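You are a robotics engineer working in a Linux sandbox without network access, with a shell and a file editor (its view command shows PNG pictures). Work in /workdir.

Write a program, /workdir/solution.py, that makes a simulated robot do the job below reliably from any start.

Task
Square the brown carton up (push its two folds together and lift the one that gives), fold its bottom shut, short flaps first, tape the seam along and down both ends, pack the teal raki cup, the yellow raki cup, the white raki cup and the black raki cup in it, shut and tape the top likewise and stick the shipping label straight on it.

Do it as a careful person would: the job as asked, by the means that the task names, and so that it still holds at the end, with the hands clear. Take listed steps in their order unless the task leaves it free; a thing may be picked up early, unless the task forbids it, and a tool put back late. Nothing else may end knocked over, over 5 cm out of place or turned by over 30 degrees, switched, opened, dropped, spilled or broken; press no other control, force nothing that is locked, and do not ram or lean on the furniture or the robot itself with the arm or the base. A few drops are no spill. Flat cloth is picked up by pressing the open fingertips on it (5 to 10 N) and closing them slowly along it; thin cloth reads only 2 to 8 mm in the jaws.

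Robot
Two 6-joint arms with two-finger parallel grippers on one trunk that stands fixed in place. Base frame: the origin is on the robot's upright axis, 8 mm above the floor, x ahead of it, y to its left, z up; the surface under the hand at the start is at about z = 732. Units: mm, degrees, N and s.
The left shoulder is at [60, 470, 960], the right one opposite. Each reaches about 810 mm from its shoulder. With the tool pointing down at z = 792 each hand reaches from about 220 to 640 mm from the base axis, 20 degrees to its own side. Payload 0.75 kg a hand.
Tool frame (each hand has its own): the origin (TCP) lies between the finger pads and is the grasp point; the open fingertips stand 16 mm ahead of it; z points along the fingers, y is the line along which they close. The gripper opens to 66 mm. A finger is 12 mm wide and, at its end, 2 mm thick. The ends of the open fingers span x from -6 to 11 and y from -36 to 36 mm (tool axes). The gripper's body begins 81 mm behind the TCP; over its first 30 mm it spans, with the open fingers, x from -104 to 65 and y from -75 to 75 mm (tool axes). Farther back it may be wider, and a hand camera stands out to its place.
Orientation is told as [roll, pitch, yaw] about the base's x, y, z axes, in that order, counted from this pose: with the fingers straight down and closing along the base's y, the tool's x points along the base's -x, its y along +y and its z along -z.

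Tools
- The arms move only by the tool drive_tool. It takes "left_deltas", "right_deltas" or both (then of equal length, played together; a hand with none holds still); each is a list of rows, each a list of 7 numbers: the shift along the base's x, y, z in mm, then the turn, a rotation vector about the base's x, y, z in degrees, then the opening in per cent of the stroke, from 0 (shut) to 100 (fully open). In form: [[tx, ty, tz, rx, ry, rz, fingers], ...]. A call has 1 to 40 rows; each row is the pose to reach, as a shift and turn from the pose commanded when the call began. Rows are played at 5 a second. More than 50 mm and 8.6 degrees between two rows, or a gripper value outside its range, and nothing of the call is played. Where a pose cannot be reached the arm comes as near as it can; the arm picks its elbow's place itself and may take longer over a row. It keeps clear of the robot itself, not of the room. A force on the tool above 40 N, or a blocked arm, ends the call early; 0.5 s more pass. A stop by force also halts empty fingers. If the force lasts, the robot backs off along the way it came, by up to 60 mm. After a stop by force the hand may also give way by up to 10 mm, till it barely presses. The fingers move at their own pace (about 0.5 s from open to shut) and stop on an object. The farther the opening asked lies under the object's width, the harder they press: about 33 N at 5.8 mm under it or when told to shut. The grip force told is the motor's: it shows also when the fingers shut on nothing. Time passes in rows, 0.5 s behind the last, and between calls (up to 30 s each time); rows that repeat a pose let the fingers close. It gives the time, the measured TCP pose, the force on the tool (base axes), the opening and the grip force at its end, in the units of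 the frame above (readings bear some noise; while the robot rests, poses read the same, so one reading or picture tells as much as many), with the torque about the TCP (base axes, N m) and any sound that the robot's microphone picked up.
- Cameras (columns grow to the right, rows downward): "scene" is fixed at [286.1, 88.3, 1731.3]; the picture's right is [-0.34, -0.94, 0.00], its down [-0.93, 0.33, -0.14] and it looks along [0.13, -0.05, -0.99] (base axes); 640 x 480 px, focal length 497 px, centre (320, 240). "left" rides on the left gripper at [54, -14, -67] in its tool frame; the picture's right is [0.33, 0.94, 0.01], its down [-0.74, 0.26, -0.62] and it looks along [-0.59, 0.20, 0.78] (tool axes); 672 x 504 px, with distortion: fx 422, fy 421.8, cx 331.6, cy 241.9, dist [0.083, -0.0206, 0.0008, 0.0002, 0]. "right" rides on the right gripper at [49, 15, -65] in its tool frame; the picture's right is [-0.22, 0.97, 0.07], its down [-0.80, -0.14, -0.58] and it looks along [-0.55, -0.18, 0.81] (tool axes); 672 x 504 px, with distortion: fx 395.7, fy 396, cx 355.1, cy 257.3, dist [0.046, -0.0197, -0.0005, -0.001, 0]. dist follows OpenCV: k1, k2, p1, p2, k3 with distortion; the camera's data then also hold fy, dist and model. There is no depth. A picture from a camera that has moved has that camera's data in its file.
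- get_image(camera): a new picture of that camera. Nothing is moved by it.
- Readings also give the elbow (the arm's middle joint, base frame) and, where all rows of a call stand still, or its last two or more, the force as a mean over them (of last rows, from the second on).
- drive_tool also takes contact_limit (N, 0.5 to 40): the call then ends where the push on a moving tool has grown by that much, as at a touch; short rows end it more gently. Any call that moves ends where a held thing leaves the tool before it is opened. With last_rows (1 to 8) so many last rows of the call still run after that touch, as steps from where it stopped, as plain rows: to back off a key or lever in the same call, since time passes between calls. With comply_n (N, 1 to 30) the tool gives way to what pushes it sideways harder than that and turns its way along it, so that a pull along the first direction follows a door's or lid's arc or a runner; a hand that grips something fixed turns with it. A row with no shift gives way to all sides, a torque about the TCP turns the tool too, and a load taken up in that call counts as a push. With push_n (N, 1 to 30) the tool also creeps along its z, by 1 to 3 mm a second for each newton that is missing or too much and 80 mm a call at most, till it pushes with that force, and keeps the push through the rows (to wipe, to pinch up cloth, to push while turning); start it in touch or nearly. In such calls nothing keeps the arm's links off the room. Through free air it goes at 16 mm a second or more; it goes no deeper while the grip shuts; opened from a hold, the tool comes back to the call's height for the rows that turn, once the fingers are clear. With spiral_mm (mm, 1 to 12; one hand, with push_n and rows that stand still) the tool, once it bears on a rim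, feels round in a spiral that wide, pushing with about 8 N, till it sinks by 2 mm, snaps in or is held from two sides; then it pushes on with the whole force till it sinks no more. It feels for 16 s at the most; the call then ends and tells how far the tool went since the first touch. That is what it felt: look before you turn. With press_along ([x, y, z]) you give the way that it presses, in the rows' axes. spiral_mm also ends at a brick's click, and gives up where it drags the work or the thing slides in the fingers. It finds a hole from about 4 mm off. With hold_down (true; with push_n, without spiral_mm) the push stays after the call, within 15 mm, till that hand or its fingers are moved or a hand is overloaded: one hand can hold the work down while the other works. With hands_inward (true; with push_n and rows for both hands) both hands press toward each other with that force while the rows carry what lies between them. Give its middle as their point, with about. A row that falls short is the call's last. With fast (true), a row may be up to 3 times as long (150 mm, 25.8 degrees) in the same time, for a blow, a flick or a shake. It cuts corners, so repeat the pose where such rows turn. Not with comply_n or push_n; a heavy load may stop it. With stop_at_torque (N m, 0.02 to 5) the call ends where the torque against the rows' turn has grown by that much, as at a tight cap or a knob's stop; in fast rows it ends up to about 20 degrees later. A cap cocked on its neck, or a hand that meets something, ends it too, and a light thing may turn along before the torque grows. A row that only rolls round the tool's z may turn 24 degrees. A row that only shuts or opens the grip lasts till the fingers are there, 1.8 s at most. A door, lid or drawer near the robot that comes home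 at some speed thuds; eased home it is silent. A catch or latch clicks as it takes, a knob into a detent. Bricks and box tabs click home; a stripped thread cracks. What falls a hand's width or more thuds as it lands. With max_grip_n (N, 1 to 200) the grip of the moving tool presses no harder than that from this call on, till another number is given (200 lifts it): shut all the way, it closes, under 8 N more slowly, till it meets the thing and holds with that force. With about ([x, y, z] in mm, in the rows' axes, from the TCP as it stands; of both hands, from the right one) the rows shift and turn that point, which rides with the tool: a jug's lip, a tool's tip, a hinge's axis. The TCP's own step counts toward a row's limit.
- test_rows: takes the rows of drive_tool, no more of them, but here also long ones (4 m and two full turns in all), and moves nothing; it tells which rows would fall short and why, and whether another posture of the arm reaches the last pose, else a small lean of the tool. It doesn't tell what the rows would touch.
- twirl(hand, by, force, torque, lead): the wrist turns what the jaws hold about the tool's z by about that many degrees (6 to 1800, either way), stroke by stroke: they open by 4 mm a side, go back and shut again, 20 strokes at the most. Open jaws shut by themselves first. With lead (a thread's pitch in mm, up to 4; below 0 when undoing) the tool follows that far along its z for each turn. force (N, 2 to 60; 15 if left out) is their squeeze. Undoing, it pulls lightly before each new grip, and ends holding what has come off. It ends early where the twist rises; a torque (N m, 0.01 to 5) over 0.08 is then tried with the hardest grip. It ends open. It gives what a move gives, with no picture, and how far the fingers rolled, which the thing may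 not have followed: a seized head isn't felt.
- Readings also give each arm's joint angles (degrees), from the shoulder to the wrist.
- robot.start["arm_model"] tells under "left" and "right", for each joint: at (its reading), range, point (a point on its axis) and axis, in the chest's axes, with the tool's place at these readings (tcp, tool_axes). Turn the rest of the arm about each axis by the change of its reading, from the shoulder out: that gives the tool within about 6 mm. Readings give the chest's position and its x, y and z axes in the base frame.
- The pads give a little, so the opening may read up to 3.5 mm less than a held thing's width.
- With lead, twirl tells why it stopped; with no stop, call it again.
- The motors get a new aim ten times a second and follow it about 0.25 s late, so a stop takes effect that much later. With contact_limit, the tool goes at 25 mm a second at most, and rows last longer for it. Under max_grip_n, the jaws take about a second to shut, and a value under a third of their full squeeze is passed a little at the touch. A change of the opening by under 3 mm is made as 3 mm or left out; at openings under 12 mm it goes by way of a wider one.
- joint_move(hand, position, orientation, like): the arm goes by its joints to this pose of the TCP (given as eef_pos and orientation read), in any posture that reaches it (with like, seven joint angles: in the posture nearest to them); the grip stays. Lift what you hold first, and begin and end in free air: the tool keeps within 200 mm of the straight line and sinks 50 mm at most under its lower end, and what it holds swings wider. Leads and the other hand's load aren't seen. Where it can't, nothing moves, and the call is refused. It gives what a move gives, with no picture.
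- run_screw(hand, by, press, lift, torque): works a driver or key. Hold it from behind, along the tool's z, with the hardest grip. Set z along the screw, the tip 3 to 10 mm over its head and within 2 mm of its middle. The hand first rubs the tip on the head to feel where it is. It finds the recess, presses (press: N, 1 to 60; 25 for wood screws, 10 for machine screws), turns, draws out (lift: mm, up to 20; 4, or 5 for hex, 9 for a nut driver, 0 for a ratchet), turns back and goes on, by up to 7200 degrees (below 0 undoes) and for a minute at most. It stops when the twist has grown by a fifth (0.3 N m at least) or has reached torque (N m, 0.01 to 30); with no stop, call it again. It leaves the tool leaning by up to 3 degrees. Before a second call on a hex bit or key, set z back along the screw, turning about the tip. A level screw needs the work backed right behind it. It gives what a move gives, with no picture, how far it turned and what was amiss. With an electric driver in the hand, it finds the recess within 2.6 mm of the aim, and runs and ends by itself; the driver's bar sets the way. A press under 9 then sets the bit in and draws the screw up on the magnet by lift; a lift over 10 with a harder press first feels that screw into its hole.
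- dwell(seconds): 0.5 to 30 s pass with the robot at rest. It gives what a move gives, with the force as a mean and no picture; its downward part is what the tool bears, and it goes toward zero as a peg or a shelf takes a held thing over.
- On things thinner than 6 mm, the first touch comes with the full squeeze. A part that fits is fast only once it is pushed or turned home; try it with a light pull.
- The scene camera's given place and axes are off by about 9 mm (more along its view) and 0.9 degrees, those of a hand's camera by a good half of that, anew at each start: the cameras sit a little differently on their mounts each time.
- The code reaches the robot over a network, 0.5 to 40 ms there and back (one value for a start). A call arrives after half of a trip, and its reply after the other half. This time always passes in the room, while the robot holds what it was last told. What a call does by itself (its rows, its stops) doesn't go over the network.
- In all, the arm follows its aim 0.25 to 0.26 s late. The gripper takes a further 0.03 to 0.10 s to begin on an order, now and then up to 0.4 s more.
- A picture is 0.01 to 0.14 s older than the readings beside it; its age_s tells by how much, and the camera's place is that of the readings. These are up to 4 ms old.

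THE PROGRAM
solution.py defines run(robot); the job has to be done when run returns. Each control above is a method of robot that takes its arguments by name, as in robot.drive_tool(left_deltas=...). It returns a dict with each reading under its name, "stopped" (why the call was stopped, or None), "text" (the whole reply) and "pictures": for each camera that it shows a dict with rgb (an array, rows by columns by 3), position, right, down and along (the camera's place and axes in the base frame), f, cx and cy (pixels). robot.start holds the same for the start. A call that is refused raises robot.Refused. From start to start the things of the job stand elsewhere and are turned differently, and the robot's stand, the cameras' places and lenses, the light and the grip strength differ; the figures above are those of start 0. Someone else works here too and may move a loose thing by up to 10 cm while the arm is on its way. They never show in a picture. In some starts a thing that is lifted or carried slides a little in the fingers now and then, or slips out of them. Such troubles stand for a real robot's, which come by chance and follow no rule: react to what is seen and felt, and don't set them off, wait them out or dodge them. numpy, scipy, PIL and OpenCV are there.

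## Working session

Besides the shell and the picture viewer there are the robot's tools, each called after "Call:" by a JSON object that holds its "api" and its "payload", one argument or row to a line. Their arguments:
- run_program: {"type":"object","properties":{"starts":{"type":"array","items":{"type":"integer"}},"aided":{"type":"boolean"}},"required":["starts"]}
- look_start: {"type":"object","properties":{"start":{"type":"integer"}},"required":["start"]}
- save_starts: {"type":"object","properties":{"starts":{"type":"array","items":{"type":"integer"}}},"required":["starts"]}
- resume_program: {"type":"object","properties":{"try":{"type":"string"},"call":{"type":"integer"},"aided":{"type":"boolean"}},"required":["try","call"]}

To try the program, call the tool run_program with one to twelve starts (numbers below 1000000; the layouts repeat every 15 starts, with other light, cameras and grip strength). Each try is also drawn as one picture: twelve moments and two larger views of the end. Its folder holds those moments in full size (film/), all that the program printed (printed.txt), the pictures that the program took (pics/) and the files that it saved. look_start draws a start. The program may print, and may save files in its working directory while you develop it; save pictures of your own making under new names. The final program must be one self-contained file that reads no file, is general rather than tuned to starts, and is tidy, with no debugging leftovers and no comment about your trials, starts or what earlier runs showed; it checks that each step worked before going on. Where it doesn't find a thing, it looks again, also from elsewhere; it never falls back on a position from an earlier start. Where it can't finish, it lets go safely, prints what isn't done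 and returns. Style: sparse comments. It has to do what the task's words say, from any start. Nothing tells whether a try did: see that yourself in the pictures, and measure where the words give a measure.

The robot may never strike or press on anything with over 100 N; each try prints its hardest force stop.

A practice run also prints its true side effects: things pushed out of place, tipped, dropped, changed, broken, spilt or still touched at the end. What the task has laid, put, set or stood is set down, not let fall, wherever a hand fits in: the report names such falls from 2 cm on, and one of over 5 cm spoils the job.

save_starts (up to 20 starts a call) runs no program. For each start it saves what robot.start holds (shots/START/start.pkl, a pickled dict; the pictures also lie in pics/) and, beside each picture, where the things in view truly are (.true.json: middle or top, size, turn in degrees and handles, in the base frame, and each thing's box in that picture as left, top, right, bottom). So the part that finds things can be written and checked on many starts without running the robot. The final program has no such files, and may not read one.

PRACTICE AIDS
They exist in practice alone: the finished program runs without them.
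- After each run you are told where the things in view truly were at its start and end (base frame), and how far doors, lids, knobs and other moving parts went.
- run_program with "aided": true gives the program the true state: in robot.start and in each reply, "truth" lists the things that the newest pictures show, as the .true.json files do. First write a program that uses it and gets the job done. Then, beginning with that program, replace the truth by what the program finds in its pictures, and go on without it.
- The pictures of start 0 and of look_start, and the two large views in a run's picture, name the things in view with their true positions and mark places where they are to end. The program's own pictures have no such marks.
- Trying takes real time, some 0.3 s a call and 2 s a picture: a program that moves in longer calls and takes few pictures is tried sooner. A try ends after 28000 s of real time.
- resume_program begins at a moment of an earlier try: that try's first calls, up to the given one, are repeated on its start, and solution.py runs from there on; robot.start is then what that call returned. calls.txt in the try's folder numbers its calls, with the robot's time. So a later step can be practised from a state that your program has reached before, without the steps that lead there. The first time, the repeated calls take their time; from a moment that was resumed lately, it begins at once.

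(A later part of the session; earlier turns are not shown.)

```bash
cd /workdir && cat src/10_geometry.py src/20_arm.py src/25_motion.py
```

```text
import itertools
from collections import namedtuple

import cv2
import numpy as np
from scipy import ndimage
from scipy.optimize import least_squares
from scipy.signal import fftconvolve
from scipy.sparse.csgraph import dijkstra
from scipy.spatial.transform import Rotation

X, Y, Z = np.eye(3)


class Failed(Exception):
    """A step of the job could not be done."""


# ---------------------------------------------------------------- geometry

def sin(degrees):
    return np.sin(np.radians(degrees))


def cos(degrees):
    return np.cos(np.radians(degrees))


def atan2(y, x):
    return np.degrees(np.arctan2(y, x))


def wrap(degrees, period=360):
    return (degrees + period / 2) % period - period / 2


def norm(v):
    return np.linalg.norm(v, axis=-1)


def unit(v):
    v = np.asarray(v, float)
    return v / np.maximum(norm(v), 1e-9)[..., None]


def vec(*values):
    return np.stack(np.broadcast_arrays(*values), -1).astype(float)


def grid(*axes):
    return vec(*np.meshgrid(*axes, indexing="ij"))


def shift(*v):
    v = np.asarray(v[0], float) if len(v) == 1 else vec(*v)
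    T = np.tile(np.eye(4), v.shape[:-1] + (1, 1))
    T[..., :3, 3] = v
    return T


def turn(axis, degrees):
    """A turn about coordinate axis 0, 1 or 2."""
    i, j = (axis + 1) % 3, (axis + 2) % 3
    T = np.tile(np.eye(4), np.shape(degrees) + (1, 1))
    T[..., i, i] = T[..., j, j] = cos(degrees)
    T[..., j, i] = sin(degrees)
    T[..., i, j] = -T[..., j, i]
    return T


def place(x, y, z, yaw):
    return shift(x, y, z) @ turn(2, yaw)


def inv(T):
    return np.linalg.inv(T)


def origin(T):
    return T[..., :3, 3].copy()


def along(T, directions):
    return np.asarray(directions, float) @ np.swapaxes(T[..., :3, :3], -1, -2)


def at(T, points):
    return along(T, points) + (origin(T) if np.ndim(points) == 1 else origin(T)[..., None, :])


def heading(T):
    return atan2(T[..., 1, 0], T[..., 0, 0])


def frame(point, z, x):
    """The pose at point with that z axis and its x axis as near to x as can be."""
    z = unit(z)
    x = unit(x - z * np.dot(x, z))
    T = shift(point)
    T[:3, :3] = np.c_[x, np.cross(z, x), z]
    return T


def difference(A, B):
    """The shift and the turn, in base axes, that take pose A to pose B."""
    turned = Rotation.from_matrix(B[:3, :3] @ A[:3, :3].T).as_rotvec(degrees=True)
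    return np.r_[origin(B) - origin(A), turned]


def nudged(T, delta):
    out = shift(origin(T) + delta[..., :3])
    out[..., :3, :3] = Rotation.from_rotvec(delta[..., 3:], degrees=True).as_matrix() @ T[..., :3, :3]
    return out


def distance(A, B):
    d = difference(A, B)
    return max(norm(d[:3]), 4 * norm(d[3:]))


def between(A, B, count):
    return nudged(A, np.linspace(0, 1, count + 1)[1:, None] * difference(A, B))


def box(pose, low, high):
    """A box as the pose of its middle and its half sizes."""
    return pose @ shift(np.add(low, high) / 2), np.subtract(high, low) / 2


def gap_to(boxes, points):
    gaps = np.full(points.shape[:-1], np.inf)
    for pose, half in boxes:
        beyond = np.abs(at(inv(pose), points)) - half
        gaps = np.minimum(gaps, norm(np.maximum(beyond, 0)) + np.minimum(beyond.max(-1), 0))
    return gaps


def hidden(boxes, points, eye):
    """Which of the points the boxes hide from the eye."""
    out = np.zeros(points.shape[:-1], bool)
    for pose, half in boxes:
        local = at(inv(pose), points)
        ray = at(inv(pose), eye) - local + 1e-9
        a, b = (-half - local) / ray, (half - local) / ray
        out |= np.minimum(a, b).max(-1).clip(0) < np.maximum(a, b).min(-1).clip(None, 1)
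    return out
# -------------------------------------------------------------------- arms

UPPER_ARM = vec(59.55, 0, 300)
FOREARM = 300.0
HAND = 199.8
STROKE = 66.0
TIP = vec(1.5, 0, 16)
LIMITS = np.array([[-175, 175], [-104, 70], [14, 178], [-175, 175], [-105, 126], [-175, 175]])
# The soft joints: degrees lost to friction, then per N m: more friction, own weight, load.
LAG = vec(0.26, 0.2, 0.25, 0.16, 0.15, 0.33)
RUB = vec(0.1, 0.078, 0.058, 0.1, 0.1, 0.1)
SAG = vec(0, 0.158, 0.155, 0.62, 0.3, 1.0)
GIVE = vec(1.1, 0.2, 0.22, 0.8, 0.45, 1.5)
# Shapes as balls (x, y, z, radius).
FINGER_SHAPE = np.array([[1.5, 2, 10, 6], [1.5, 4, -2, 9], [1.5, 7, -16, 13], [-10, 12, -38, 16], [13, 12, -38, 16]])
HAND_SHAPE = np.array([[x, y, -78, 18] for x in (-13, 15) for y in (-60, -30, 0, 30, 60)] + [
    [-50, 0, -125, 25], [-94, 0, -115, 32], [0, -15, -115, 35], [0, 15, -115, 35], [0, 0, -160, 40], [0, 0, -200, 45]])
FOREARM_SHAPE = np.array([[0, 0, z, 42] for z in range(0, 300, 50)])

Leg = namedtuple("Leg", "arm poses opening pushes")


def pointing(point, head, pitch, roll=0):
    """The hand with its fingertips at point; without roll, they stand side by side."""
    return shift(point) @ turn(2, head) @ turn(1, 90 + pitch) @ turn(2, roll) @ shift(-TIP)


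def camera_place(picture):
    return frame(picture["position"], picture["along"], np.array(picture["right"]))


class Arm:
    """One arm's kinematics. Joint angles are the motors', poses are the true ones."""

    def __init__(self, name, start):
        self.name = name
        self.sign = -1 if name == "left" else 1
        self.shoulder = np.add(start["chest position"], start["arm_model"][name]["point"][1])
        self.offsets = np.zeros(6)
        self.base_error = np.zeros(3)
        self.camera_error = np.zeros(6)
        self.white = vec(200, 200, 200)
        self.load = None
        self.held_shape = np.zeros((0, 4))
        self.read(start)
        self.mount = inv(self.told) @ camera_place(start["pictures"][name])
        self.opening = self.width
        self.halt()

    def read(self, reply):
        name = self.name
        self.told = shift(reply[name + "_eef_pos"])
        turned = Rotation.from_euler("xyz", reply[name + "_orientation"], degrees=True)
        self.told[:3, :3] = turned.as_matrix() @ np.diag([-1, 1, -1])
        angles = np.delete(reply[name + "_joint angles"], 2)
        self.q = self.solve(self.told, np.sign(angles[4])) if abs(angles[4]) > 3 else angles
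        self.width = reply[name + "_width"]
        self.force = np.array(reply[name + "_ft_force"])

    def halt(self):
        """The arm is now told to stay about where it is."""
        self.goal, self.sense, self.push = self.q, np.zeros(6), np.zeros(6)
        self.aim = self.command(self.q, self.sense, self.push)
        self.anchored = False

    def links(self, q):
        upper = shift(self.shoulder) @ turn(2, self.sign * q[..., 0]) @ turn(1, q[..., 1])
        fore = upper @ shift(UPPER_ARM) @ turn(1, q[..., 2])
        wrist = fore @ shift(0, 0, FOREARM) @ turn(2, self.sign * q[..., 3])
        tool = wrist @ turn(1, q[..., 4]) @ turn(2, self.sign * q[..., 5]) @ shift(0, 0, HAND)
        return upper, fore, wrist, tool

    def solve(self, T, bent):
        """The ideal arm's joint angles for a pose, with the wrist bent one way (1) or the other (-1)."""
        w = at(T, [0, 0, -HAND]) - self.shoulder
        a, b = norm(UPPER_ARM), FOREARM
        d = np.clip(norm(w), 50, a + b - 1e-3)
        waist, lean = atan2(w[..., 1], w[..., 0]), atan2(norm(w[..., :2]), w[..., 2])
        upper = lean - np.degrees(np.arccos((a * a + d * d - b * b) / (2 * a * d))) - atan2(*UPPER_ARM[::2])
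        fore = lean + np.degrees(np.arccos((b * b + d * d - a * a) / (2 * b * d)))
        M = turn(1, -fore) @ turn(2, -waist) @ T
        roll, twist = atan2(bent * M[..., 1, 2], bent * M[..., 0, 2]), atan2(bent * M[..., 2, 1], -bent * M[..., 2, 0])
        bend = bent * atan2(norm(M[..., :2, 2]), M[..., 2, 2])
        return vec(self.sign * waist, upper, fore - upper, self.sign * roll, bend, self.sign * twist)

    def fk(self, q):
        return shift(self.base_error) @ self.links(q + self.offsets)[3]

    def camera(self, q, mount):
        return self.fk(q) @ nudged(mount, self.camera_error)

    def ik(self, T, bent=None):
        bent = bent or np.sign(self.goal[4] + self.offsets[4])
        return self.solve(shift(-self.base_error) @ T, bent) - self.offsets

    @staticmethod
    def margin(q):
        """Degrees left to the nearest joint stop, to the stretched elbow or to the straight wrist."""
        return np.minimum(np.minimum(q - LIMITS[:, 0], LIMITS[:, 1] - q).min(-1), np.abs(q[..., 4]) - 5)

    def shape(self, q, opening):
        """The middles and radii of balls that make up the forearm, the hand and what it holds."""
        _, fore, _, tool = self.links(q + self.offsets)
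        finger = FINGER_SHAPE + [0, opening / 2, 0, 0]
        hand = np.vstack([finger, finger * [1, -1, 1, 1], [54, 14 * self.sign, -75, 20], HAND_SHAPE, self.held_shape])
        middles = np.concatenate([at(tool, hand[:, :3]), at(fore, FOREARM_SHAPE[:, :3])], -2)
        return middles + self.base_error, np.r_[hand[:, 3], FOREARM_SHAPE[:, 3]]

    def command(self, q, sense, push):
        """The pose to ask for so that the joints come to q and the tool exerts push (N, N mm)."""
        upper, fore, wrist, tool = self.links(q)
        s = self.sign
        axes = np.array([s * Z, upper[:3, 1], upper[:3, 1], s * fore[:3, 2], wrist[:3, 1], s * tool[:3, 2]])
        pivots = np.array([origin(T) for T in (upper, upper, fore, wrist, wrist, wrist)])

        def torque(point, force, last=5):
            return (np.cross(point - pivots, force) * axes).sum(1) * (np.arange(6) <= last) / 1000

        weight = (torque(at(upper, [21, 0, 228]), -7.8 * Z, 1) + torque(at(fore, [0, 0, 187]), -7.2 * Z, 2)
                  + torque(at(tool, [-10, 0, -95]), -7.8 * Z))
        load = torque(origin(tool), push[:3]) + axes @ push[3:] / 1000
        if self.load:
            load += torque(at(tool, self.load[1]), self.load[0] * Z)
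        return self.links(q - SAG * weight + GIVE * load + (LAG + RUB * np.abs(load - weight)) * sense)[3]

    def strength(self, direction):
        """The hardest push that way which the arm does not take for being blocked."""
        slack, taut = [origin(self.command(self.goal, self.sense, np.r_[f * direction, 0, 0, 0])) for f in (0, 10)]
        return 10 * 57 / norm(taut - slack)

    def to(self, poses, opening=None, push=(0, 0, 0)):
        """A leg for Motion.move through the poses, with the fingers the way round that they are now."""
        poses = np.reshape(poses, (-1, 4, 4))
        if poses[0, :3, 0] @ self.target[:3, 0] < 0:
            poses = poses @ turn(2, 180)
        pushes = np.zeros((len(poses), 6))
        pushes[:, :np.shape(push)[-1]] = push
        return Leg(self, poses, self.opening if opening is None else opening, pushes)

    @property
    def pose(self):
        return self.fk(self.q)

    @property
    def target(self):
        return self.fk(self.goal)
# ------------------------------------------------------------------ motion

def shape_gap(a, b):
    return (norm(a[0][..., :, None, :] - b[0][..., None, :, :]) - a[1][:, None] - b[1]).min((-1, -2))


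def route(start, end, detours, weights, clearance, wanted):
    """The shortest way by some of the detours that keeps the wanted clearance, but near its ends."""
    nodes = np.vstack([start, end, detours])
    first, last = clearance(nodes[:2]) - 2

    def free(q):
        near_ends = np.minimum(first + 0.1 * norm((q - start) * weights), last + 0.1 * norm((q - end) * weights))
        return clearance(q) >= np.minimum(wanted, near_ends)

    nodes = nodes[free(nodes) | (np.arange(len(nodes)) < 2)]
    lengths = norm((nodes[:, None] - nodes) * weights) + 10
    checked = set()
    for _ in range(1500):
        before = dijkstra(lengths, indices=1, return_predecessors=True)[1]
        if before[0] < 0:
            break
        way = [0]
        while way[-1] != 1:
            way.append(before[way[-1]])
        for a, b in set(zip(way, way[1:])) - checked:
            if not free(np.linspace(nodes[a], nodes[b], int(lengths[a, b] / 12) + 3)[1:-1]).all():
                lengths[a, b] = lengths[b, a] = 0
                break
            checked.add((a, b))
        else:
            return nodes[way]
    return None


class Motion:
    """Moves the arms through a room that is known as named lists of boxes."""

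    def __init__(self, robot):
        self.robot = robot
        self.left, self.right = self.arms = [Arm(name, robot.start) for name in ("left", "right")]
        self.room = {"trunk": [box(np.eye(4), [-400, -650, 780], [200, 650, 840]),
                               box(np.eye(4), [-400, -650, 600], [110, 650, 780])]}
        self.heard = ""
        self.random = np.random.default_rng(0)

    def take(self, reply):
        self.heard += " ".join(line for line in reply["text"].split("\n") if line.startswith("heard"))
        for arm in self.arms:
            arm.read(reply)
        return reply

    def other(self, arm):
        return self.right if arm is self.left else self.left

    def obstacles(self, ignore=()):
        return [b for name, boxes in self.room.items() if name not in ignore for b in boxes]

    def clearance(self, arm, q, opening, ignore=()):
        shape, other = arm.shape(q, opening), self.other(arm)
        gap = (gap_to(self.obstacles(ignore), shape[0]) - shape[1]).min(-1)
        return gap if "arm" in ignore else np.minimum(gap, shape_gap(shape, other.shape(other.goal, other.opening)))

    def rate(self, arm, poses, opening, ignore=(), rolls=(0, 180)):
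        """How easily the hand passes through the poses (below 0: not), and its joint angles at the first."""
        poses = np.reshape(poses, (-1, 4, 4))
        dense = np.concatenate([poses[:1]] + [between(A, B, int(distance(A, B) / 15) + 1)
                                              for A, B in zip(poses, poses[1:])])
        rated = []
        for roll, bent in itertools.product(rolls, (1, -1)):
            q = arm.ik(dense @ turn(2, roll), bent)
            ease = min(arm.margin(q).min(), 45 - np.abs(np.diff(q, axis=0)).max(initial=0), 15)
            if ease > 0:
                ease = min(ease, self.clearance(arm, q, opening, ignore).min())
            rated.append((ease - roll / 60 - 0.01 * np.abs(q[0] - arm.goal).max(), ease, q[0]))
        return max(rated, key=lambda r: r[0])[1:]

    def choose(self, arm, options, opening, ignore=(), rolls=(0, 180)):
        """Of {key: poses}, the easiest one's key and first joint angles; earlier ones and near ones go first."""
        rated = []
        for rank, (key, poses) in enumerate(options.items()):
            ease, q = self.rate(arm, poses, opening, ignore, rolls)
            if ease > 0:
                rated.append((ease - 4 * rank / len(options) - 0.01 * np.abs(q - arm.goal).max(), key, q))
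        if not rated:
            raise Failed(f"the {arm.name} hand has no room to work")
        return max(rated, key=lambda r: r[0])[1:]

    def play(self, paths, **options):
        """Plays rows of (joint angles, opening, push) on one arm or on both."""
        self.heard = ""
        state = {arm: (arm.aim, arm.goal, arm.sense, arm.opening, arm.push) for arm in paths}
        rows = []
        for k in range(max(len(path) for path in paths.values())):
            before, state = state, {}
            for arm, path in paths.items():
                q, opening, push = path[min(k, len(path) - 1)]
                sense = np.clip(before[arm][2] + (q - before[arm][1]) / 0.08, -1, 1)
                state[arm] = (arm.command(q, sense, push), q, sense, opening, push)
            parts = int(max(distance(before[arm][0], state[arm][0]) for arm in paths) / 33) + 1
            aims = {arm: between(before[arm][0], state[arm][0], parts) for arm in paths}
            rows += [{arm: (aims[arm][i],) + state[arm][1:] for arm in paths} for i in range(parts)]
        for first in range(0, len(rows), 40):
            batch = rows[first:first + 40]
            deltas = {arm.name + "_deltas": [
                np.r_[difference(arm.aim, row[arm][0]), np.clip(row[arm][3] / STROKE * 100, 0, 100)].tolist()
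                for row in batch] for arm in paths}
            reply = self.take(self.robot.drive_tool(**deltas, **options))
            for arm in paths:
                arm.aim, arm.goal, arm.sense, arm.opening, arm.push = batch[-1][arm]
            short = [arm for arm in paths if arm.name + " hand out of reach" in reply["text"]]
            for arm in short:
                arm.anchored = False
            if reply["stopped"] or any(distance(arm.pose, arm.target) > 20 for arm in short):
                for arm in paths:
                    arm.halt()
                raise Failed(reply["stopped"] or "a hand fell short")

    def move(self, *legs, step=25, **options):
        """Moves the hands along their legs together, by up to step mm a row."""
        paths = {leg.arm: [] for leg in legs}
        here = {leg.arm: leg.arm.target for leg in legs}
        for k in range(len(legs[0].poses)):
            count = int(max(distance(here[leg.arm], leg.poses[k]) for leg in legs) / step) + 1
            for arm, poses, opening, pushes in legs:
                angles = arm.ik(between(here[arm], poses[k], count))
                if arm.margin(angles).min() < min(-2, arm.margin(arm.goal) - 1):
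                    raise Failed(f"the {arm.name} hand cannot reach {origin(poses[k]).round()}")
                paths[arm] += [(q, opening, pushes[k]) for q in angles]
                here[arm] = poses[k]
        self.play(paths, **options)

    def grip(self, arms, opening, **options):
        self.play({arm: [(arm.goal, opening, arm.push)] * 3 for arm in arms}, **options)

    def way(self, arm, end, opening, ignore):
        """Joint angles that lead clear of everything from where the arm is to end."""
        detours = [arm.ik(shift(0, 0, up) @ arm.fk(q) @ shift(0, 0, -back), np.sign(q[4]))
                   for q in (arm.goal, end) for up in (0, 40, 100, 180) for back in (0, 40, 100)]
        mixed = arm.goal + (end - arm.goal) * self.random.uniform(0, 1, (150, 6))
        mixed += self.random.normal([-5, -15, -5, 0, 0, 0], [15, 15, 15, 15, 20, 15], mixed.shape)
        detours = np.vstack([detours, mixed])
        for wanted in (30, 15, 5):
            found = route(arm.goal, end, detours[arm.margin(detours) > 2], vec(9, 9, 7, 3, 4, 2),
                          lambda q: self.clearance(arm, q, max(opening, arm.width), ignore), wanted)
            if found is not None:
                return found
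        raise Failed(f"the {arm.name} hand finds no free way")

    def go(self, arm, end, opening=None, ignore=(), step=7):
        """Takes the arm to these joint angles by a free way."""
        opening = arm.opening if opening is None else opening
        nodes = self.way(arm, end, opening, ignore)
        angles = []
        for a, b in zip(nodes, nodes[1:]):
            share = np.linspace(0, 1, int(np.abs(b - a).max() / step) + 2)[1:]
            q = a + share[:, None] * (b - a)
            if a[4] * b[4] < 0:
                # A straight wrist cannot tell roll from twist, so both rest while it passes through.
                q = np.linspace(a, b, 2 * len(q) + 1)[1:]
                moving = np.cumsum(np.r_[np.abs(q[:-1, 4]) > 10, True])
                q[:, 3::2] = a[3::2] + np.outer(moving / moving[-1], (b - a)[3::2])
                q = q[np.abs(q[:, 4]) > 2]
            angles += list(q)
        self.play({arm: [(q, opening, np.zeros(6)) for q in angles]})
        if not arm.anchored or np.abs(arm.q - end).max() > 8:
            self.anchor(arm)

    def reach(self, arm, options, opening, touching=(), rolls=(0, 180), step=7):
        """Goes to where a list of poses begins, or the easiest of {key: poses}, ready to follow it."""
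        key, q = self.choose(arm, options if isinstance(options, dict) else {0: options}, opening, touching, rolls)
        self.go(arm, q, opening, step=step)
        return key

    def anchor(self, arm):
        """Rows count from the commanded pose, so make that a known one."""
        aim = arm.command(arm.goal, arm.sense, arm.push)
        angles = Rotation.from_matrix(aim[:3, :3] @ np.diag([-1, 1, -1])).as_euler("xyz", degrees=True)
        try:
            self.take(self.robot.joint_move(hand=arm.name, position=origin(aim).tolist(),
                                            orientation=angles.tolist(), like=np.insert(arm.goal, 2, 0).tolist()))
            arm.aim, arm.anchored = aim, True
        except self.robot.Refused:
            arm.aim = arm.command(arm.q, arm.sense, arm.push)
        if np.abs(arm.q - arm.goal).max() > 20:
            arm.halt()
            raise Failed(f"the {arm.name} arm did not get to its place")

    def face(self, arm, target, offset, opening=STROKE):
        """Turns the hand's camera on the target from about that offset."""
        stray = np.vstack([np.zeros(3), self.random.normal(0, 25, (20, 3)), self.random.normal(0, 70, (60, 3))])
        cameras = np.array([frame(target + eye, -eye, vec(0.3, 0.2, 1)) for eye in offset + stray])
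        poses = cameras[:, None] @ turn(2, np.arange(0, 360, 20)) @ turn(0, -10) @ inv(arm.mount)
        q = np.array([arm.ik(poses, bent) for bent in (1, -1)])
        cost = (norm((q - arm.goal) * [1, 1, 1, 0.5, 0.5, 0.4]) * 0.3 + norm(stray)[:, None])[arm.margin(q) > 6]
        q = q[arm.margin(q) > 6]
        free = self.clearance(arm, q, opening) > 20
        if not free.any():
            raise Failed(f"the {arm.name} hand cannot look at {np.round(target)}")
        self.go(arm, q[free][cost[free].argmin()], opening)

    def settle(self, arm):
        for _ in range(4):
            before = arm.told
            self.take(self.robot.dwell(seconds=0.5))
            if distance(before, arm.told) < 0.6:
                return

    def picture(self, arm):
        self.settle(arm)
        return View(self.robot.get_image(camera=arm.name)["pictures"][arm.name], arm, self.other(arm))

    def look(self, arm, target, offset, opening=STROKE):
        self.face(arm, target, offset, opening)
        return self.picture(arm)
```

```bash
cd /workdir && cat src/30_camera.py src/35_calibration.py src/40_carton.py src/45_vision.py src/50_things.py
```

```text
# ----------------------------------------------------------------- cameras

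FINGER = np.linspace([[-6, -1, 17.5], [9, -1, 17.5], [9, 3.5, 17.5], [-6, 3.5, 17.5]],
                     [[-33, -1, -55], [36, -1, -55], [36, 33, -55], [-33, 33, -55]], 8).reshape(-1, 3)


class View:
    """A hand camera's picture with its lens and its pose (x right, y down, z along)."""

    def __init__(self, picture, arm, other):
        self.rgb = picture["rgb"]
        self.focal = vec(picture["f"], picture.get("fy", picture["f"]))
        self.centre = vec(picture["cx"], picture["cy"])
        self.lens = np.array(picture.get("dist", np.zeros(5)), float)
        self.arm, self.q, self.width = arm, arm.q, arm.width
        self.mount = inv(arm.links(arm.q)[3]) @ camera_place(picture)
        self.other_shape = other.shape(other.q, other.width)
        self.develop()

    def develop(self):
        """Works out the pose, the colours relative to white and where the robot is not in the way."""
        self.pose = self.arm.camera(self.q, self.mount)
        self.tones = np.float32(self.rgb / self.arm.white)
        self.clear = np.ones(self.rgb.shape[:2], np.uint8)
        for side in (1, -1):
            finger = at(self.arm.fk(self.q), (FINGER + Y * self.width / 2) * [1, side, 1])
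            cv2.fillConvexPoly(self.clear, cv2.convexHull(np.int32(self.project(finger))), 0)
        for middle, radius in zip(*self.other_shape):
            local = at(inv(self.pose), middle)
            if local[2] > 1.5 * radius:
                rim = at(frame(local, local, X), ring(0, 0, 0, 1.2 * radius))
                cv2.fillConvexPoly(self.clear, cv2.convexHull(np.int32(self.pixels(rim))), 0)

    def pixels(self, local):
        depth = np.maximum(local[..., 2], 1e-3)
        x, y = np.clip(local[..., 0] / depth, -9, 9), np.clip(local[..., 1] / depth, -9, 9)
        k1, k2, p1, p2, _ = self.lens
        r2 = np.minimum(x * x + y * y, 2)
        k = 1 + k1 * r2 + k2 * r2 * r2
        bent = np.stack([x * k + 2 * p1 * x * y + p2 * (r2 + 2 * x * x),
                         y * k + 2 * p2 * x * y + p1 * (r2 + 2 * y * y)], -1)
        return bent * self.focal + self.centre

    def project(self, points):
        return self.pixels(at(inv(self.pose), points))

    def bearings(self, pixels):
        K = np.array([[self.focal[0], 0, self.centre[0]], [0, self.focal[1], self.centre[1]], [0, 0, 1]])
        flat = cv2.undistortPoints(np.array(pixels, float).reshape(-1, 1, 2), K, self.lens).reshape(-1, 2)
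        return unit(np.c_[flat, np.ones(len(flat))])

    def sample(self, points, image):
        """An image's values at a grid of points in the room."""
        where = self.project(points).astype(np.float32)
        return cv2.remap(image, where[..., 0], where[..., 1], cv2.INTER_LINEAR)
# ------------------------------------------------------------- calibration

REST = vec(-10, -35, 125, 0, 70, 0)
# Postures with widely differing joint angles from which the hand cameras see the table and the leaflet.
SURVEY = {
    "left": [[-17, 26, 120, 93, 88, -29], [36, 26, 94, 128, -28, -90], [35, 36, 55, -18, 79, -70],
             [-37, -45, 162, -74, -56, -123], [29, 28, 63, -161, -41, -73], [23, -3, 143, -62, -31, 101],
             [48, 0, 132, -78, 28, 24], [41, 56, 26, -30, 80, 78], [71, 33, 95, -58, 98, 21]],
    "right": [[35, 10, 132, 118, 55, -70], [68, 55, 44, 150, -31, -90], [60, 45, 55, 134, -60, 101],
              [54, 44, 56, 102, -36, 91], [43, 42, 47, 39, 41, 105], [51, 49, 50, -17, 32, 75],
              [76, 36, 84, -69, 74, 28], [41, 23, 124, -14, -61, 140], [13, 20, 68, -119, -79, -131]]}
# Usual errors of an arm's joints, base and camera.
ARM_DOUBT = vec(1, 0.6, 0.6, 3, 1.5, 2.5, 5, 3, 1.5, 5, 3, 5, 0.4, 0.4, 0.4)


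def features(view):
    grey = cv2.cvtColor(view.rgb, cv2.COLOR_RGB2GRAY)
    finder = cv2.SIFT_create(1200, 4, 0.025, 10, 1.4, enable_precise_upscale=True)
    dark = ndimage.binary_dilation(ndimage.binary_opening(grey < 80, iterations=4), iterations=4)
    points, looks = finder.detectAndCompute(grey, np.uint8(~dark))
    small = [i for i, p in enumerate(points) if p.size < 12]
    if len(small) < 10:
        return None
    return view.bearings([points[i].pt for i in small]), np.sqrt(looks[small] / looks[small].sum(1, keepdims=True))


def ray_miss(a, b, baseline):
    """The angle by which two rays fail to meet, in about pixels."""
    normal_a, normal_b = np.cross(baseline, a), np.cross(baseline, b)
    return 400 * (normal_a * b).sum(-1) / np.hypot(norm(normal_a), norm(normal_b))


def match(views):
    """Rays that show the same spot: two arrays of view numbers, two of directions in their cameras."""
    found = [features(view) for view in views]
    pairs = []
    for i, j in itertools.combinations([k for k, f in enumerate(found) if f], 2):
        (rays_a, looks_a), (rays_b, looks_b) = found[i], found[j]
        unlike = 1 - looks_a @ looks_b.T
        partner, nearest = unlike.argmin(1), np.partition(unlike, 1, axis=1)
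        keep = (nearest[:, 0] < 0.7 * nearest[:, 1]) & (unlike.argmin(0)[partner] == np.arange(len(partner)))
        a, b = rays_a[keep], rays_b[partner[keep]]
        A, B = views[i].pose, views[j].pose
        keep = np.abs(ray_miss(along(A, a), along(B, b), origin(B) - origin(A))) < 60
        if keep.sum() >= 12:
            a, b = a[keep], b[keep]
            agree = cv2.findEssentialMat(a[:, :2] / a[:, 2:], b[:, :2] / b[:, 2:], np.eye(3), cv2.RANSAC, 0.99, 0.003)[1]
            if agree is not None and agree.sum() >= 12:
                agree = agree.ravel() > 0
                pairs.append((np.full(agree.sum(), i), np.full(agree.sum(), j), a[agree], b[agree]))
    if len(pairs) < 30:
        raise Failed("the cameras show too little to find the arms' errors")
    return [np.concatenate(part) for part in zip(*pairs)]


def calibrate(arms, views):
    """Sets the arms' errors so that all views agree, and each camera's white. Returns the spots seen."""
    i, j, a, b = match(views)
    angles, mounts = np.array([view.q for view in views]), np.array([view.mount for view in views])

    def rays(scaled):
        cameras = np.zeros_like(mounts)
        for arm, errors in zip(arms, scaled.reshape(2, -1) * ARM_DOUBT):
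            arm.offsets, arm.base_error, arm.camera_error = np.split(errors, [6, 9])
            own = [view.arm is arm for view in views]
            cameras[own] = arm.camera(angles[own], mounts[own])
        return along(cameras[i], a[:, None])[:, 0], along(cameras[j], b[:, None])[:, 0], origin(cameras)

    def misses(scaled):
        ra, rb, eyes = rays(scaled)
        return ray_miss(ra, rb, eyes[j] - eyes[i])

    scaled = np.zeros(2 * len(ARM_DOUBT))
    for spread in (20, 5, 1.5, 0.5):
        scaled = least_squares(lambda s: np.r_[np.arcsinh(misses(s) / spread).clip(-3, 3) * 0.4, s], scaled,
                               loss="soft_l1", max_nfev=12).x
    met = np.abs(misses(scaled)) < 0.7
    if met.mean() < 0.5:
        raise Failed("the cameras' views do not agree")
    for arm in arms:
        colours = np.vstack([view.rgb[::8, ::8].reshape(-1, 3) for view in views if view.arm is arm])
        arm.white = np.median(colours[colours.min(1) >= np.percentile(colours.min(1), 55)], 0)
    for view in views:
        view.develop()
    ra, rb, eyes = rays(scaled)
    normal = np.cross(ra, rb)
    depth = (np.cross(eyes[j] - eyes[i], rb) * normal).sum(1) / (normal ** 2).sum(1)
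    return (eyes[i] + ra * depth[:, None])[met & (norm(normal) > 0.25) & (depth > 0)]
# ------------------------------------------------------------------ carton

LENGTH, WIDTH, CARD, FLAP = 190.0, 140.0, 3.5, 70.8
SHUT_HEIGHT, OPEN_HEIGHT = 47.5, 116.4
FRONT, RIGHT, BACK, LEFT = SIDES = range(4)
CREASES = (45.7, 41.7, 45.7, 41.7)


class Carton:
    """Its frame lies in the middle: x toward the right wall, y toward the back wall, z toward the mouth.

    The mouth is the end that is worked on. The folds are its four flaps' angles; the other end is open or sealed.
    """

    def __init__(self, pose, shear, folds=(0, 0, 0, 0), sealed=False):
        self.pose, self.shear, self.folds, self.sealed = pose, shear, np.array(folds, float), sealed

    @staticmethod
    def lying(base, shear):
        """The carton with the middle of its front wall on base and the mouth toward that frame's -y."""
        return Carton(base @ shift(WIDTH / 2 * cos(shear), 0, CARD + WIDTH / 2 * sin(shear)) @ turn(0, 90), shear)

    @property
    def base(self):
        return self.wall(FRONT) @ turn(0, 180) @ shift(0, 0, -CARD / 2)

    @property
    def foot(self):
        return SHUT_HEIGHT if self.sealed else OPEN_HEIGHT

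    def but(self, **changes):
        return Carton(**{**vars(self), **changes})

    def wall(self, side):
        """The frame in the middle of a wall's card: z outward, y toward the mouth."""
        if side % 2:
            middle = place(LENGTH / 2, 0, 0, self.shear)
        else:
            middle = shift(-WIDTH / 2 * vec(cos(self.shear), sin(self.shear), 0))
        return self.pose @ turn(2, side // 2 * 180) @ middle @ turn(0, 90) @ shift(0, 0, CARD / 2)

    def flap(self, side, fold=None, end=1):
        """The frame in the middle of a flap's crease: z outward, y toward its free edge."""
        fold = self.folds[..., side] if fold is None else fold
        return self.wall(side) @ turn(2, 90 - 90 * end) @ shift(0, CREASES[side], 0) @ turn(0, -fold)

    def panels(self):
        boxes = []
        for side in SIDES:
            half = vec((WIDTH if side % 2 else LENGTH) / 2, CREASES[side], CARD / 2)
            boxes.append((self.wall(side), half))
            for hinge in (self.flap(side), self.flap(side, 90 * self.sealed, -1)):
                boxes.append((hinge @ shift(0, FLAP / 2, 0), vec(half[0] - 2.9, FLAP / 2, CARD / 2)))
        return boxes
# ------------------------------------------------------------------ vision

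CORNERS = grid([-1, 1], [-1, 1], [-1, 1]).reshape(-1, 3)


def corners(boxes):
    return [at(pose, CORNERS * half) for pose, half in boxes]


def ring(x, y, z, radius):
    angles = np.arange(0, 361, 10)
    return vec(x + radius * cos(angles), y + radius * sin(angles), z)


def stroke(*points):
    return np.vstack([np.linspace(a, b, int(norm(np.subtract(b, a)) / 4) + 2) for a, b in zip(points, points[1:])])


def rectangle(x0, y0, x1, y1, z):
    return stroke((x0, y0, z), (x1, y0, z), (x1, y1, z), (x0, y1, z), (x0, y0, z))


def edges(outline):
    """The middles and directions of the short pieces that make up a list of lines."""
    a, b = np.vstack([line[:-1] for line in outline]), np.vstack([line[1:] for line in outline])
    long = norm(b - a) > 0.1
    return (a + b)[long] / 2, unit(b - a)[long]


def climb(score, start, spread, rounds=16, count=50):
    """The values near start that score best; score rates many rows of values at once."""
    random = np.random.default_rng(0)
    best, scatter = np.zeros(len(start)), np.eye(len(start))
    for _ in range(rounds):
        tries = random.multivariate_normal(best, scatter, count)
        good = tries[np.argsort(score(start + tries * spread))[-count // 5:]]
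        scatter = 0.5 * scatter + 0.5 * (good - best).T @ (good - best) / len(good)
        best = good.mean(0)
    return start + best * spread


def edge_map(views, points):
    """Edges that the views agree on in a level grid of points, as complex numbers of twice their angle."""
    total, count = 0, 0.7
    for view in views:
        seen = ndimage.binary_erosion(view.sample(points, view.clear) > 0, iterations=2)
        picture = view.sample(points, cv2.GaussianBlur(np.sqrt(view.tones), (0, 0), 1))
        slope = (cv2.Sobel(picture, -1, 0, 1) + 1j * cv2.Sobel(picture, -1, 1, 0)) ** 2
        slope = slope.mean(-1)
        total, count = total + seen * slope / (np.abs(slope) + 0.04), count + seen
    return total / count


def search(views, outline, points, yaws):
    """How well the outline fits at each of a level grid of points, and at which of the yaws."""
    found = edge_map(views, points)
    cell = points[1, 0, 0] - points[0, 0, 0]
    middles, directions = edges(outline)
    reach = int(norm(middles[:, :2]).max() / cell) + 3
    fits = []
    for yaw in yaws:
        where, d = np.round(at(turn(2, yaw), middles) / cell).astype(int) + reach, along(turn(2, yaw), directions)
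        stamp = np.zeros((2 * reach + 1,) * 2, complex)
        np.add.at(stamp, (where[:, 0], where[:, 1]), (d[:, 1] + 1j * d[:, 0]) ** 2 / len(d))
        fits.append(ndimage.gaussian_filter(fftconvolve(found, stamp[::-1, ::-1], "same").real, 0.6))
    return np.max(fits, 0), np.asarray(yaws)[np.argmax(fits, 0)]


def best_place(views, outline, points, yaws):
    fit, yaw = search(views, outline, points, yaws)
    k = np.unravel_index(fit.argmax(), fit.shape)
    return place(*points[k], yaw[k]), fit[k]


def contrast(views, outline, poses, reach=0.8):
    """How sharply the pictures change across a level outline at each of the poses."""
    middles, directions = edges(outline)
    sides = [at(poses, middles + side * np.cross(directions, Z)) for side in (-reach, reach)]
    total = 0
    for view in views:
        inner, outer = [np.sqrt(view.sample(side, view.tones)) for side in sides]
        total += (np.tanh(3 * norm(inner - outer)) * view.sample(sides[0], view.clear)).mean(-1)
    return total / len(views)


def cover(views, weights, solids):
    """The sum of each view's weights under the outline of convex solids, for many tries of them at once."""
    total = np.zeros(len(solids[0]))
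    for view, weight in zip(views, weights):
        scale = len(weight) / len(view.rgb)
        drawn = [np.int32(((view.project(solid) + 0.5) * scale - 0.5) * 16) for solid in solids]
        for k in range(len(total)):
            mask = np.zeros(weight.shape, np.uint8)
            for solid in drawn:
                cv2.fillConvexPoly(mask, cv2.convexHull(solid[k]), 1, shift=4)
            total[k] += cv2.mean(weight, mask)[0] * cv2.countNonZero(mask) / scale ** 2
    return total
# ------------------------------------------------------------------ things

LEAFLET_SLOPE = 54.0
FLAT = 2.0
SLOTS = [stroke((x, end * 50, 12), (x, end * 110, 12)) for x in (42, 48) for end in (-1, 1)]

CUP_HEIGHT, CUP_RADIUS = 50.0, 24.0
CUP_BOXES = [([-21, -21, 0], [21, 21, 52])]
CUP_OUTLINE = [ring(0, 0, CUP_HEIGHT - 1, 21.7), ring(0, 0, CUP_HEIGHT - 1, 18)]

# The gun's x runs along its handle, its y toward the side of the roll.
GUN_LIES = 29.0
ROLLER = vec(234, -33, 0)
GUN_OUTLINE = [ring(130, 26, 24.5, 54), ring(130, 26, 24.5, 38), ring(234, -33, 25, 12), rectangle(-61, -11, 66, 11, 12)]
GUN_IN_HAND = [ring(130, 26, 24.5, 54)[13:24], ring(130, 26, -22.5, 54)[17:24], stroke((71, -6, 13), (71, 6, 13)),
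               stroke((55, 20, -25), (55, 40, -25))]
GUN_PLATE = [stroke(*vec([56, 160, 238, 231, 191, 56, 56], [40, 39, -31, -41, -31, -14, 40], -29))]
GUN_BOXES = [([-61, -12, -16], [70, 12, 16]), ([66, -28, -29], [184, 80, 29]), ([180, -45, -29], [246, 10, 29])]

LABEL_LIES = 75.0
LABEL_OUTLINE = [rectangle(-57, -38, 57, 38, 0)]
FEEDER_BOXES = [([-35, -60, -75], [86, 60, 1]), ([-57, -38, -3], [57, 38, 1])]


def level(z, middle=(450, 80), half=(270, 600), cell=2.0):
    return grid(*[m + np.arange(-h, h + 1, cell) for m, h in zip(middle, half)], [z])[:, :, 0]


def find_leaflet(spots):
    """The frame in the middle of the leaflet's foot, its x pointing away from the robot."""
    spots = spots[(spots[:, 2] > 790) & (spots[:, 0] > 560)]
    yaws = np.arange(-40, 40, 0.5)
    feet = at(turn(2, -yaws), spots)
    feet[..., 0] -= (feet[..., 2] - 700) * cos(LEAFLET_SLOPE) / sin(LEAFLET_SLOPE)
    on = np.abs(feet[..., 0] - np.median(feet[..., 0], 1)[:, None]) < 3
    k = on.sum(1).argmax()
    x, y, _ = feet[k, on[k]].T
    return turn(2, yaws[k]) @ shift(x.mean(), np.percentile(y, [1, 99]).mean(), 700)


def bare_table(views, points):
    """Where most views show the table's own colour."""
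    votes = -0.3
    for view in views:
        r, g, b = np.moveaxis(cv2.blur(view.tones, (3, 3)), 2, 0)
        grey = (r < 1.27 * b) & (b < 1.25 * r) & (g > 0.42)
        steep = unit(origin(view.pose) - points)[..., 2] ** 2
        votes += steep * view.sample(points, np.float32(1.5 * grey - 0.5) * view.clear)
    return votes > 0


def brownness(view, backdrop):
    """1 where the picture shows card, -1 where it does not, 0 where that cannot be told."""
    r, g, b = np.moveaxis(cv2.blur(view.tones, (3, 3)), 2, 0)
    weight = np.clip((r - 1.27 * b) / 0.08, -1, 1)
    pixels = grid(np.arange(2, len(r), 4), np.arange(2, len(r.T), 4))[..., ::-1]
    far = at(view.pose, 3000 * view.bearings(pixels)).reshape(pixels.shape[:2] + (3,))
    doubtful = cv2.resize(np.uint8(hidden(backdrop, far, origin(view.pose))), r.shape[::-1]) > 0
    doubtful |= (r > 1.6 * g + 0.1) | (g > 2.1 * b + 0.15)
    return np.where(doubtful, np.minimum(weight, 0), weight) * view.clear


def agreement(views, backdrop, carton):
    """How well the carton covers the brown in the views (up to 1)."""
    weights = [brownness(view, backdrop) for view in views]
    brown, known = [np.maximum(w, 0) for w in weights], [np.abs(w) for w in weights]
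    panels, around = [corners([(pose[None], half + more) for pose, half in carton.panels()]) for more in (0, 12)]
    inside = cover(views, brown, panels)[0]
    return inside / (cover(views, brown, around)[0] + cover(views, known, panels)[0] - inside + 500)


def fit_carton(views, backdrop, guesses, spread, wander=0):
    """The carton that best covers the brown in the views, and how well it does.

    The spread is that of x, y, z, heading, shear and the folds. With wander it is also sought that far off.
    """
    weights = [brownness(view, backdrop) for view in views]
    small = [cv2.resize(weight, None, fx=0.25, fy=0.25, interpolation=cv2.INTER_AREA) for weight in weights]
    spread = np.r_[spread, np.full(9 - len(spread), spread[-1])]

    def varied(carton, values):
        pose = shift(origin(carton.pose) + values[..., :3]) @ turn(2, values[..., 3]) @ shift(-origin(carton.pose))
        return carton.but(pose=pose @ carton.pose, shear=carton.shear + values[..., 4],
                          folds=carton.folds + values[..., 5:])

    def covered(carton, values, maps):
        return cover(views, maps, corners(varied(carton, values).panels()))

    def improved(carton, maps, share, rounds):
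        def score(values):
            return covered(carton, values, maps) - 40 * ((values / np.maximum(spread, 1)) ** 2).sum(1)
        return varied(carton, climb(score, np.zeros(9), spread * share, rounds))

    if wander:
        steps = np.arange(-wander, wander + 1, 30)
        tries = grid(steps, steps, [0], np.arange(-90, 90, 22.5), *[[0]] * 5).reshape(-1, 9)
        guesses = [varied(guess, tries[covered(guess, tries, small).argmax()]) for guess in guesses]
    guesses = [improved(improved(guess, small, 1, 12), small, 0.6, 12) for guess in guesses]
    still = np.zeros((1, 9))
    carton = improved(max(guesses, key=lambda guess: covered(guess, still, small)), weights, 0.25, 16)
    return carton, agreement(views, backdrop, carton)


def find_flat_carton(views, backdrop, z, z_spread):
    guess = Carton.lying(place(430, 210, z, -90), FLAT)
    carton, fit = fit_carton(views, backdrop, [guess], (12, 12, z_spread, 8, 0, 0), 240)
    middle = carton.pose @ turn(0, -90)
    bases = middle @ turn(2, vec(0, 180)) @ turn(0, 90) @ inv(Carton.lying(np.eye(4), FLAT).pose)
    return bases[contrast(views, SLOTS, bases).argmax()], fit


def sharpened(views, outline, pose, spread=(1.5, 1.5, 0, 1.5)):
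    values = climb(lambda v: contrast(views, outline, pose @ place(*v.T)), np.zeros(4), vec(*spread), 10)
    return pose @ place(*values)


def colour_at(views, points):
    seen = np.vstack([view.sample(points[None], view.tones)[view.sample(points[None], view.clear) > 0]
                      for view in views])
    return np.median(seen, 0) + 0.01 if len(seen) else np.full(3, np.nan)


def find_gun(views, points):
    pose, fit = best_place(views, GUN_OUTLINE, points + (GUN_LIES + 22) * Z, np.arange(-180, 180, 2.0))
    return sharpened(views, GUN_OUTLINE, pose @ shift(0, 0, -22), (1.5, 1.5, 0, 0.7)), fit


def gun_grip(x, z, pitch):
    """A hand on the gun's handle, in the gun's frame."""
    return shift(x, 0, z) @ turn(1, 90 + pitch) @ turn(2, 180)


def find_grip(own, others, hand):
    """How the gun has slid and swung in the hand, from that hand's view and others of its plate."""
    def score(values):
        poses = hand @ inv(shift(0, values[:, 3], 0) @ gun_grip(*values.T[:3]))
        return contrast([own], GUN_IN_HAND, poses) + 2 * contrast(others, GUN_PLATE, poses, 2)

    tries = grid(np.arange(30, 61, 1.5), np.arange(-9, 10, 1.5), np.arange(25, 66, 1.0), [-1.5, 1.5]).reshape(-1, 4)
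    best = climb(score, tries[score(tries).argmax()], vec(1, 1, 1, 1))
    return shift(0, best[3], 0) @ gun_grip(*best[:3]), score(best[None])[0]


def find_label(views, points):
    pose, fit = best_place(views, LABEL_OUTLINE, points, np.arange(-90, 90, 3.0))
    return sharpened(views, LABEL_OUTLINE, pose), fit


def cup_name(colour):
    r, g, b = colour
    if g > 1.35 * r + 0.03:
        return "teal"
    if r > 1.7 * b + 0.08:
        return "yellow"
    return "white" if g > 0.45 else "black"


def find_cup(views, points, name, taken):
    """The foot of the upright cup of that colour, outside the boxes that are taken, and how well it shows."""
    fit, _ = search(views, CUP_OUTLINE, points + (CUP_HEIGHT - 1) * Z, [0])
    fit[gap_to(taken, points + 25 * Z) < 10] = 0
    peaks = np.argwhere((fit == ndimage.maximum_filter(fit, 21)) & (fit > 0.15))
    for k in sorted(map(tuple, peaks), key=lambda k: -fit[k])[:6]:
        foot = sharpened(views, CUP_OUTLINE, shift(points[k]), (1, 1, 0, 0))
        if cup_name(colour_at(views, at(foot, ring(0, 0, CUP_HEIGHT, 19.8)))) == name:
            return foot, fit[k]
    return None, 0
```

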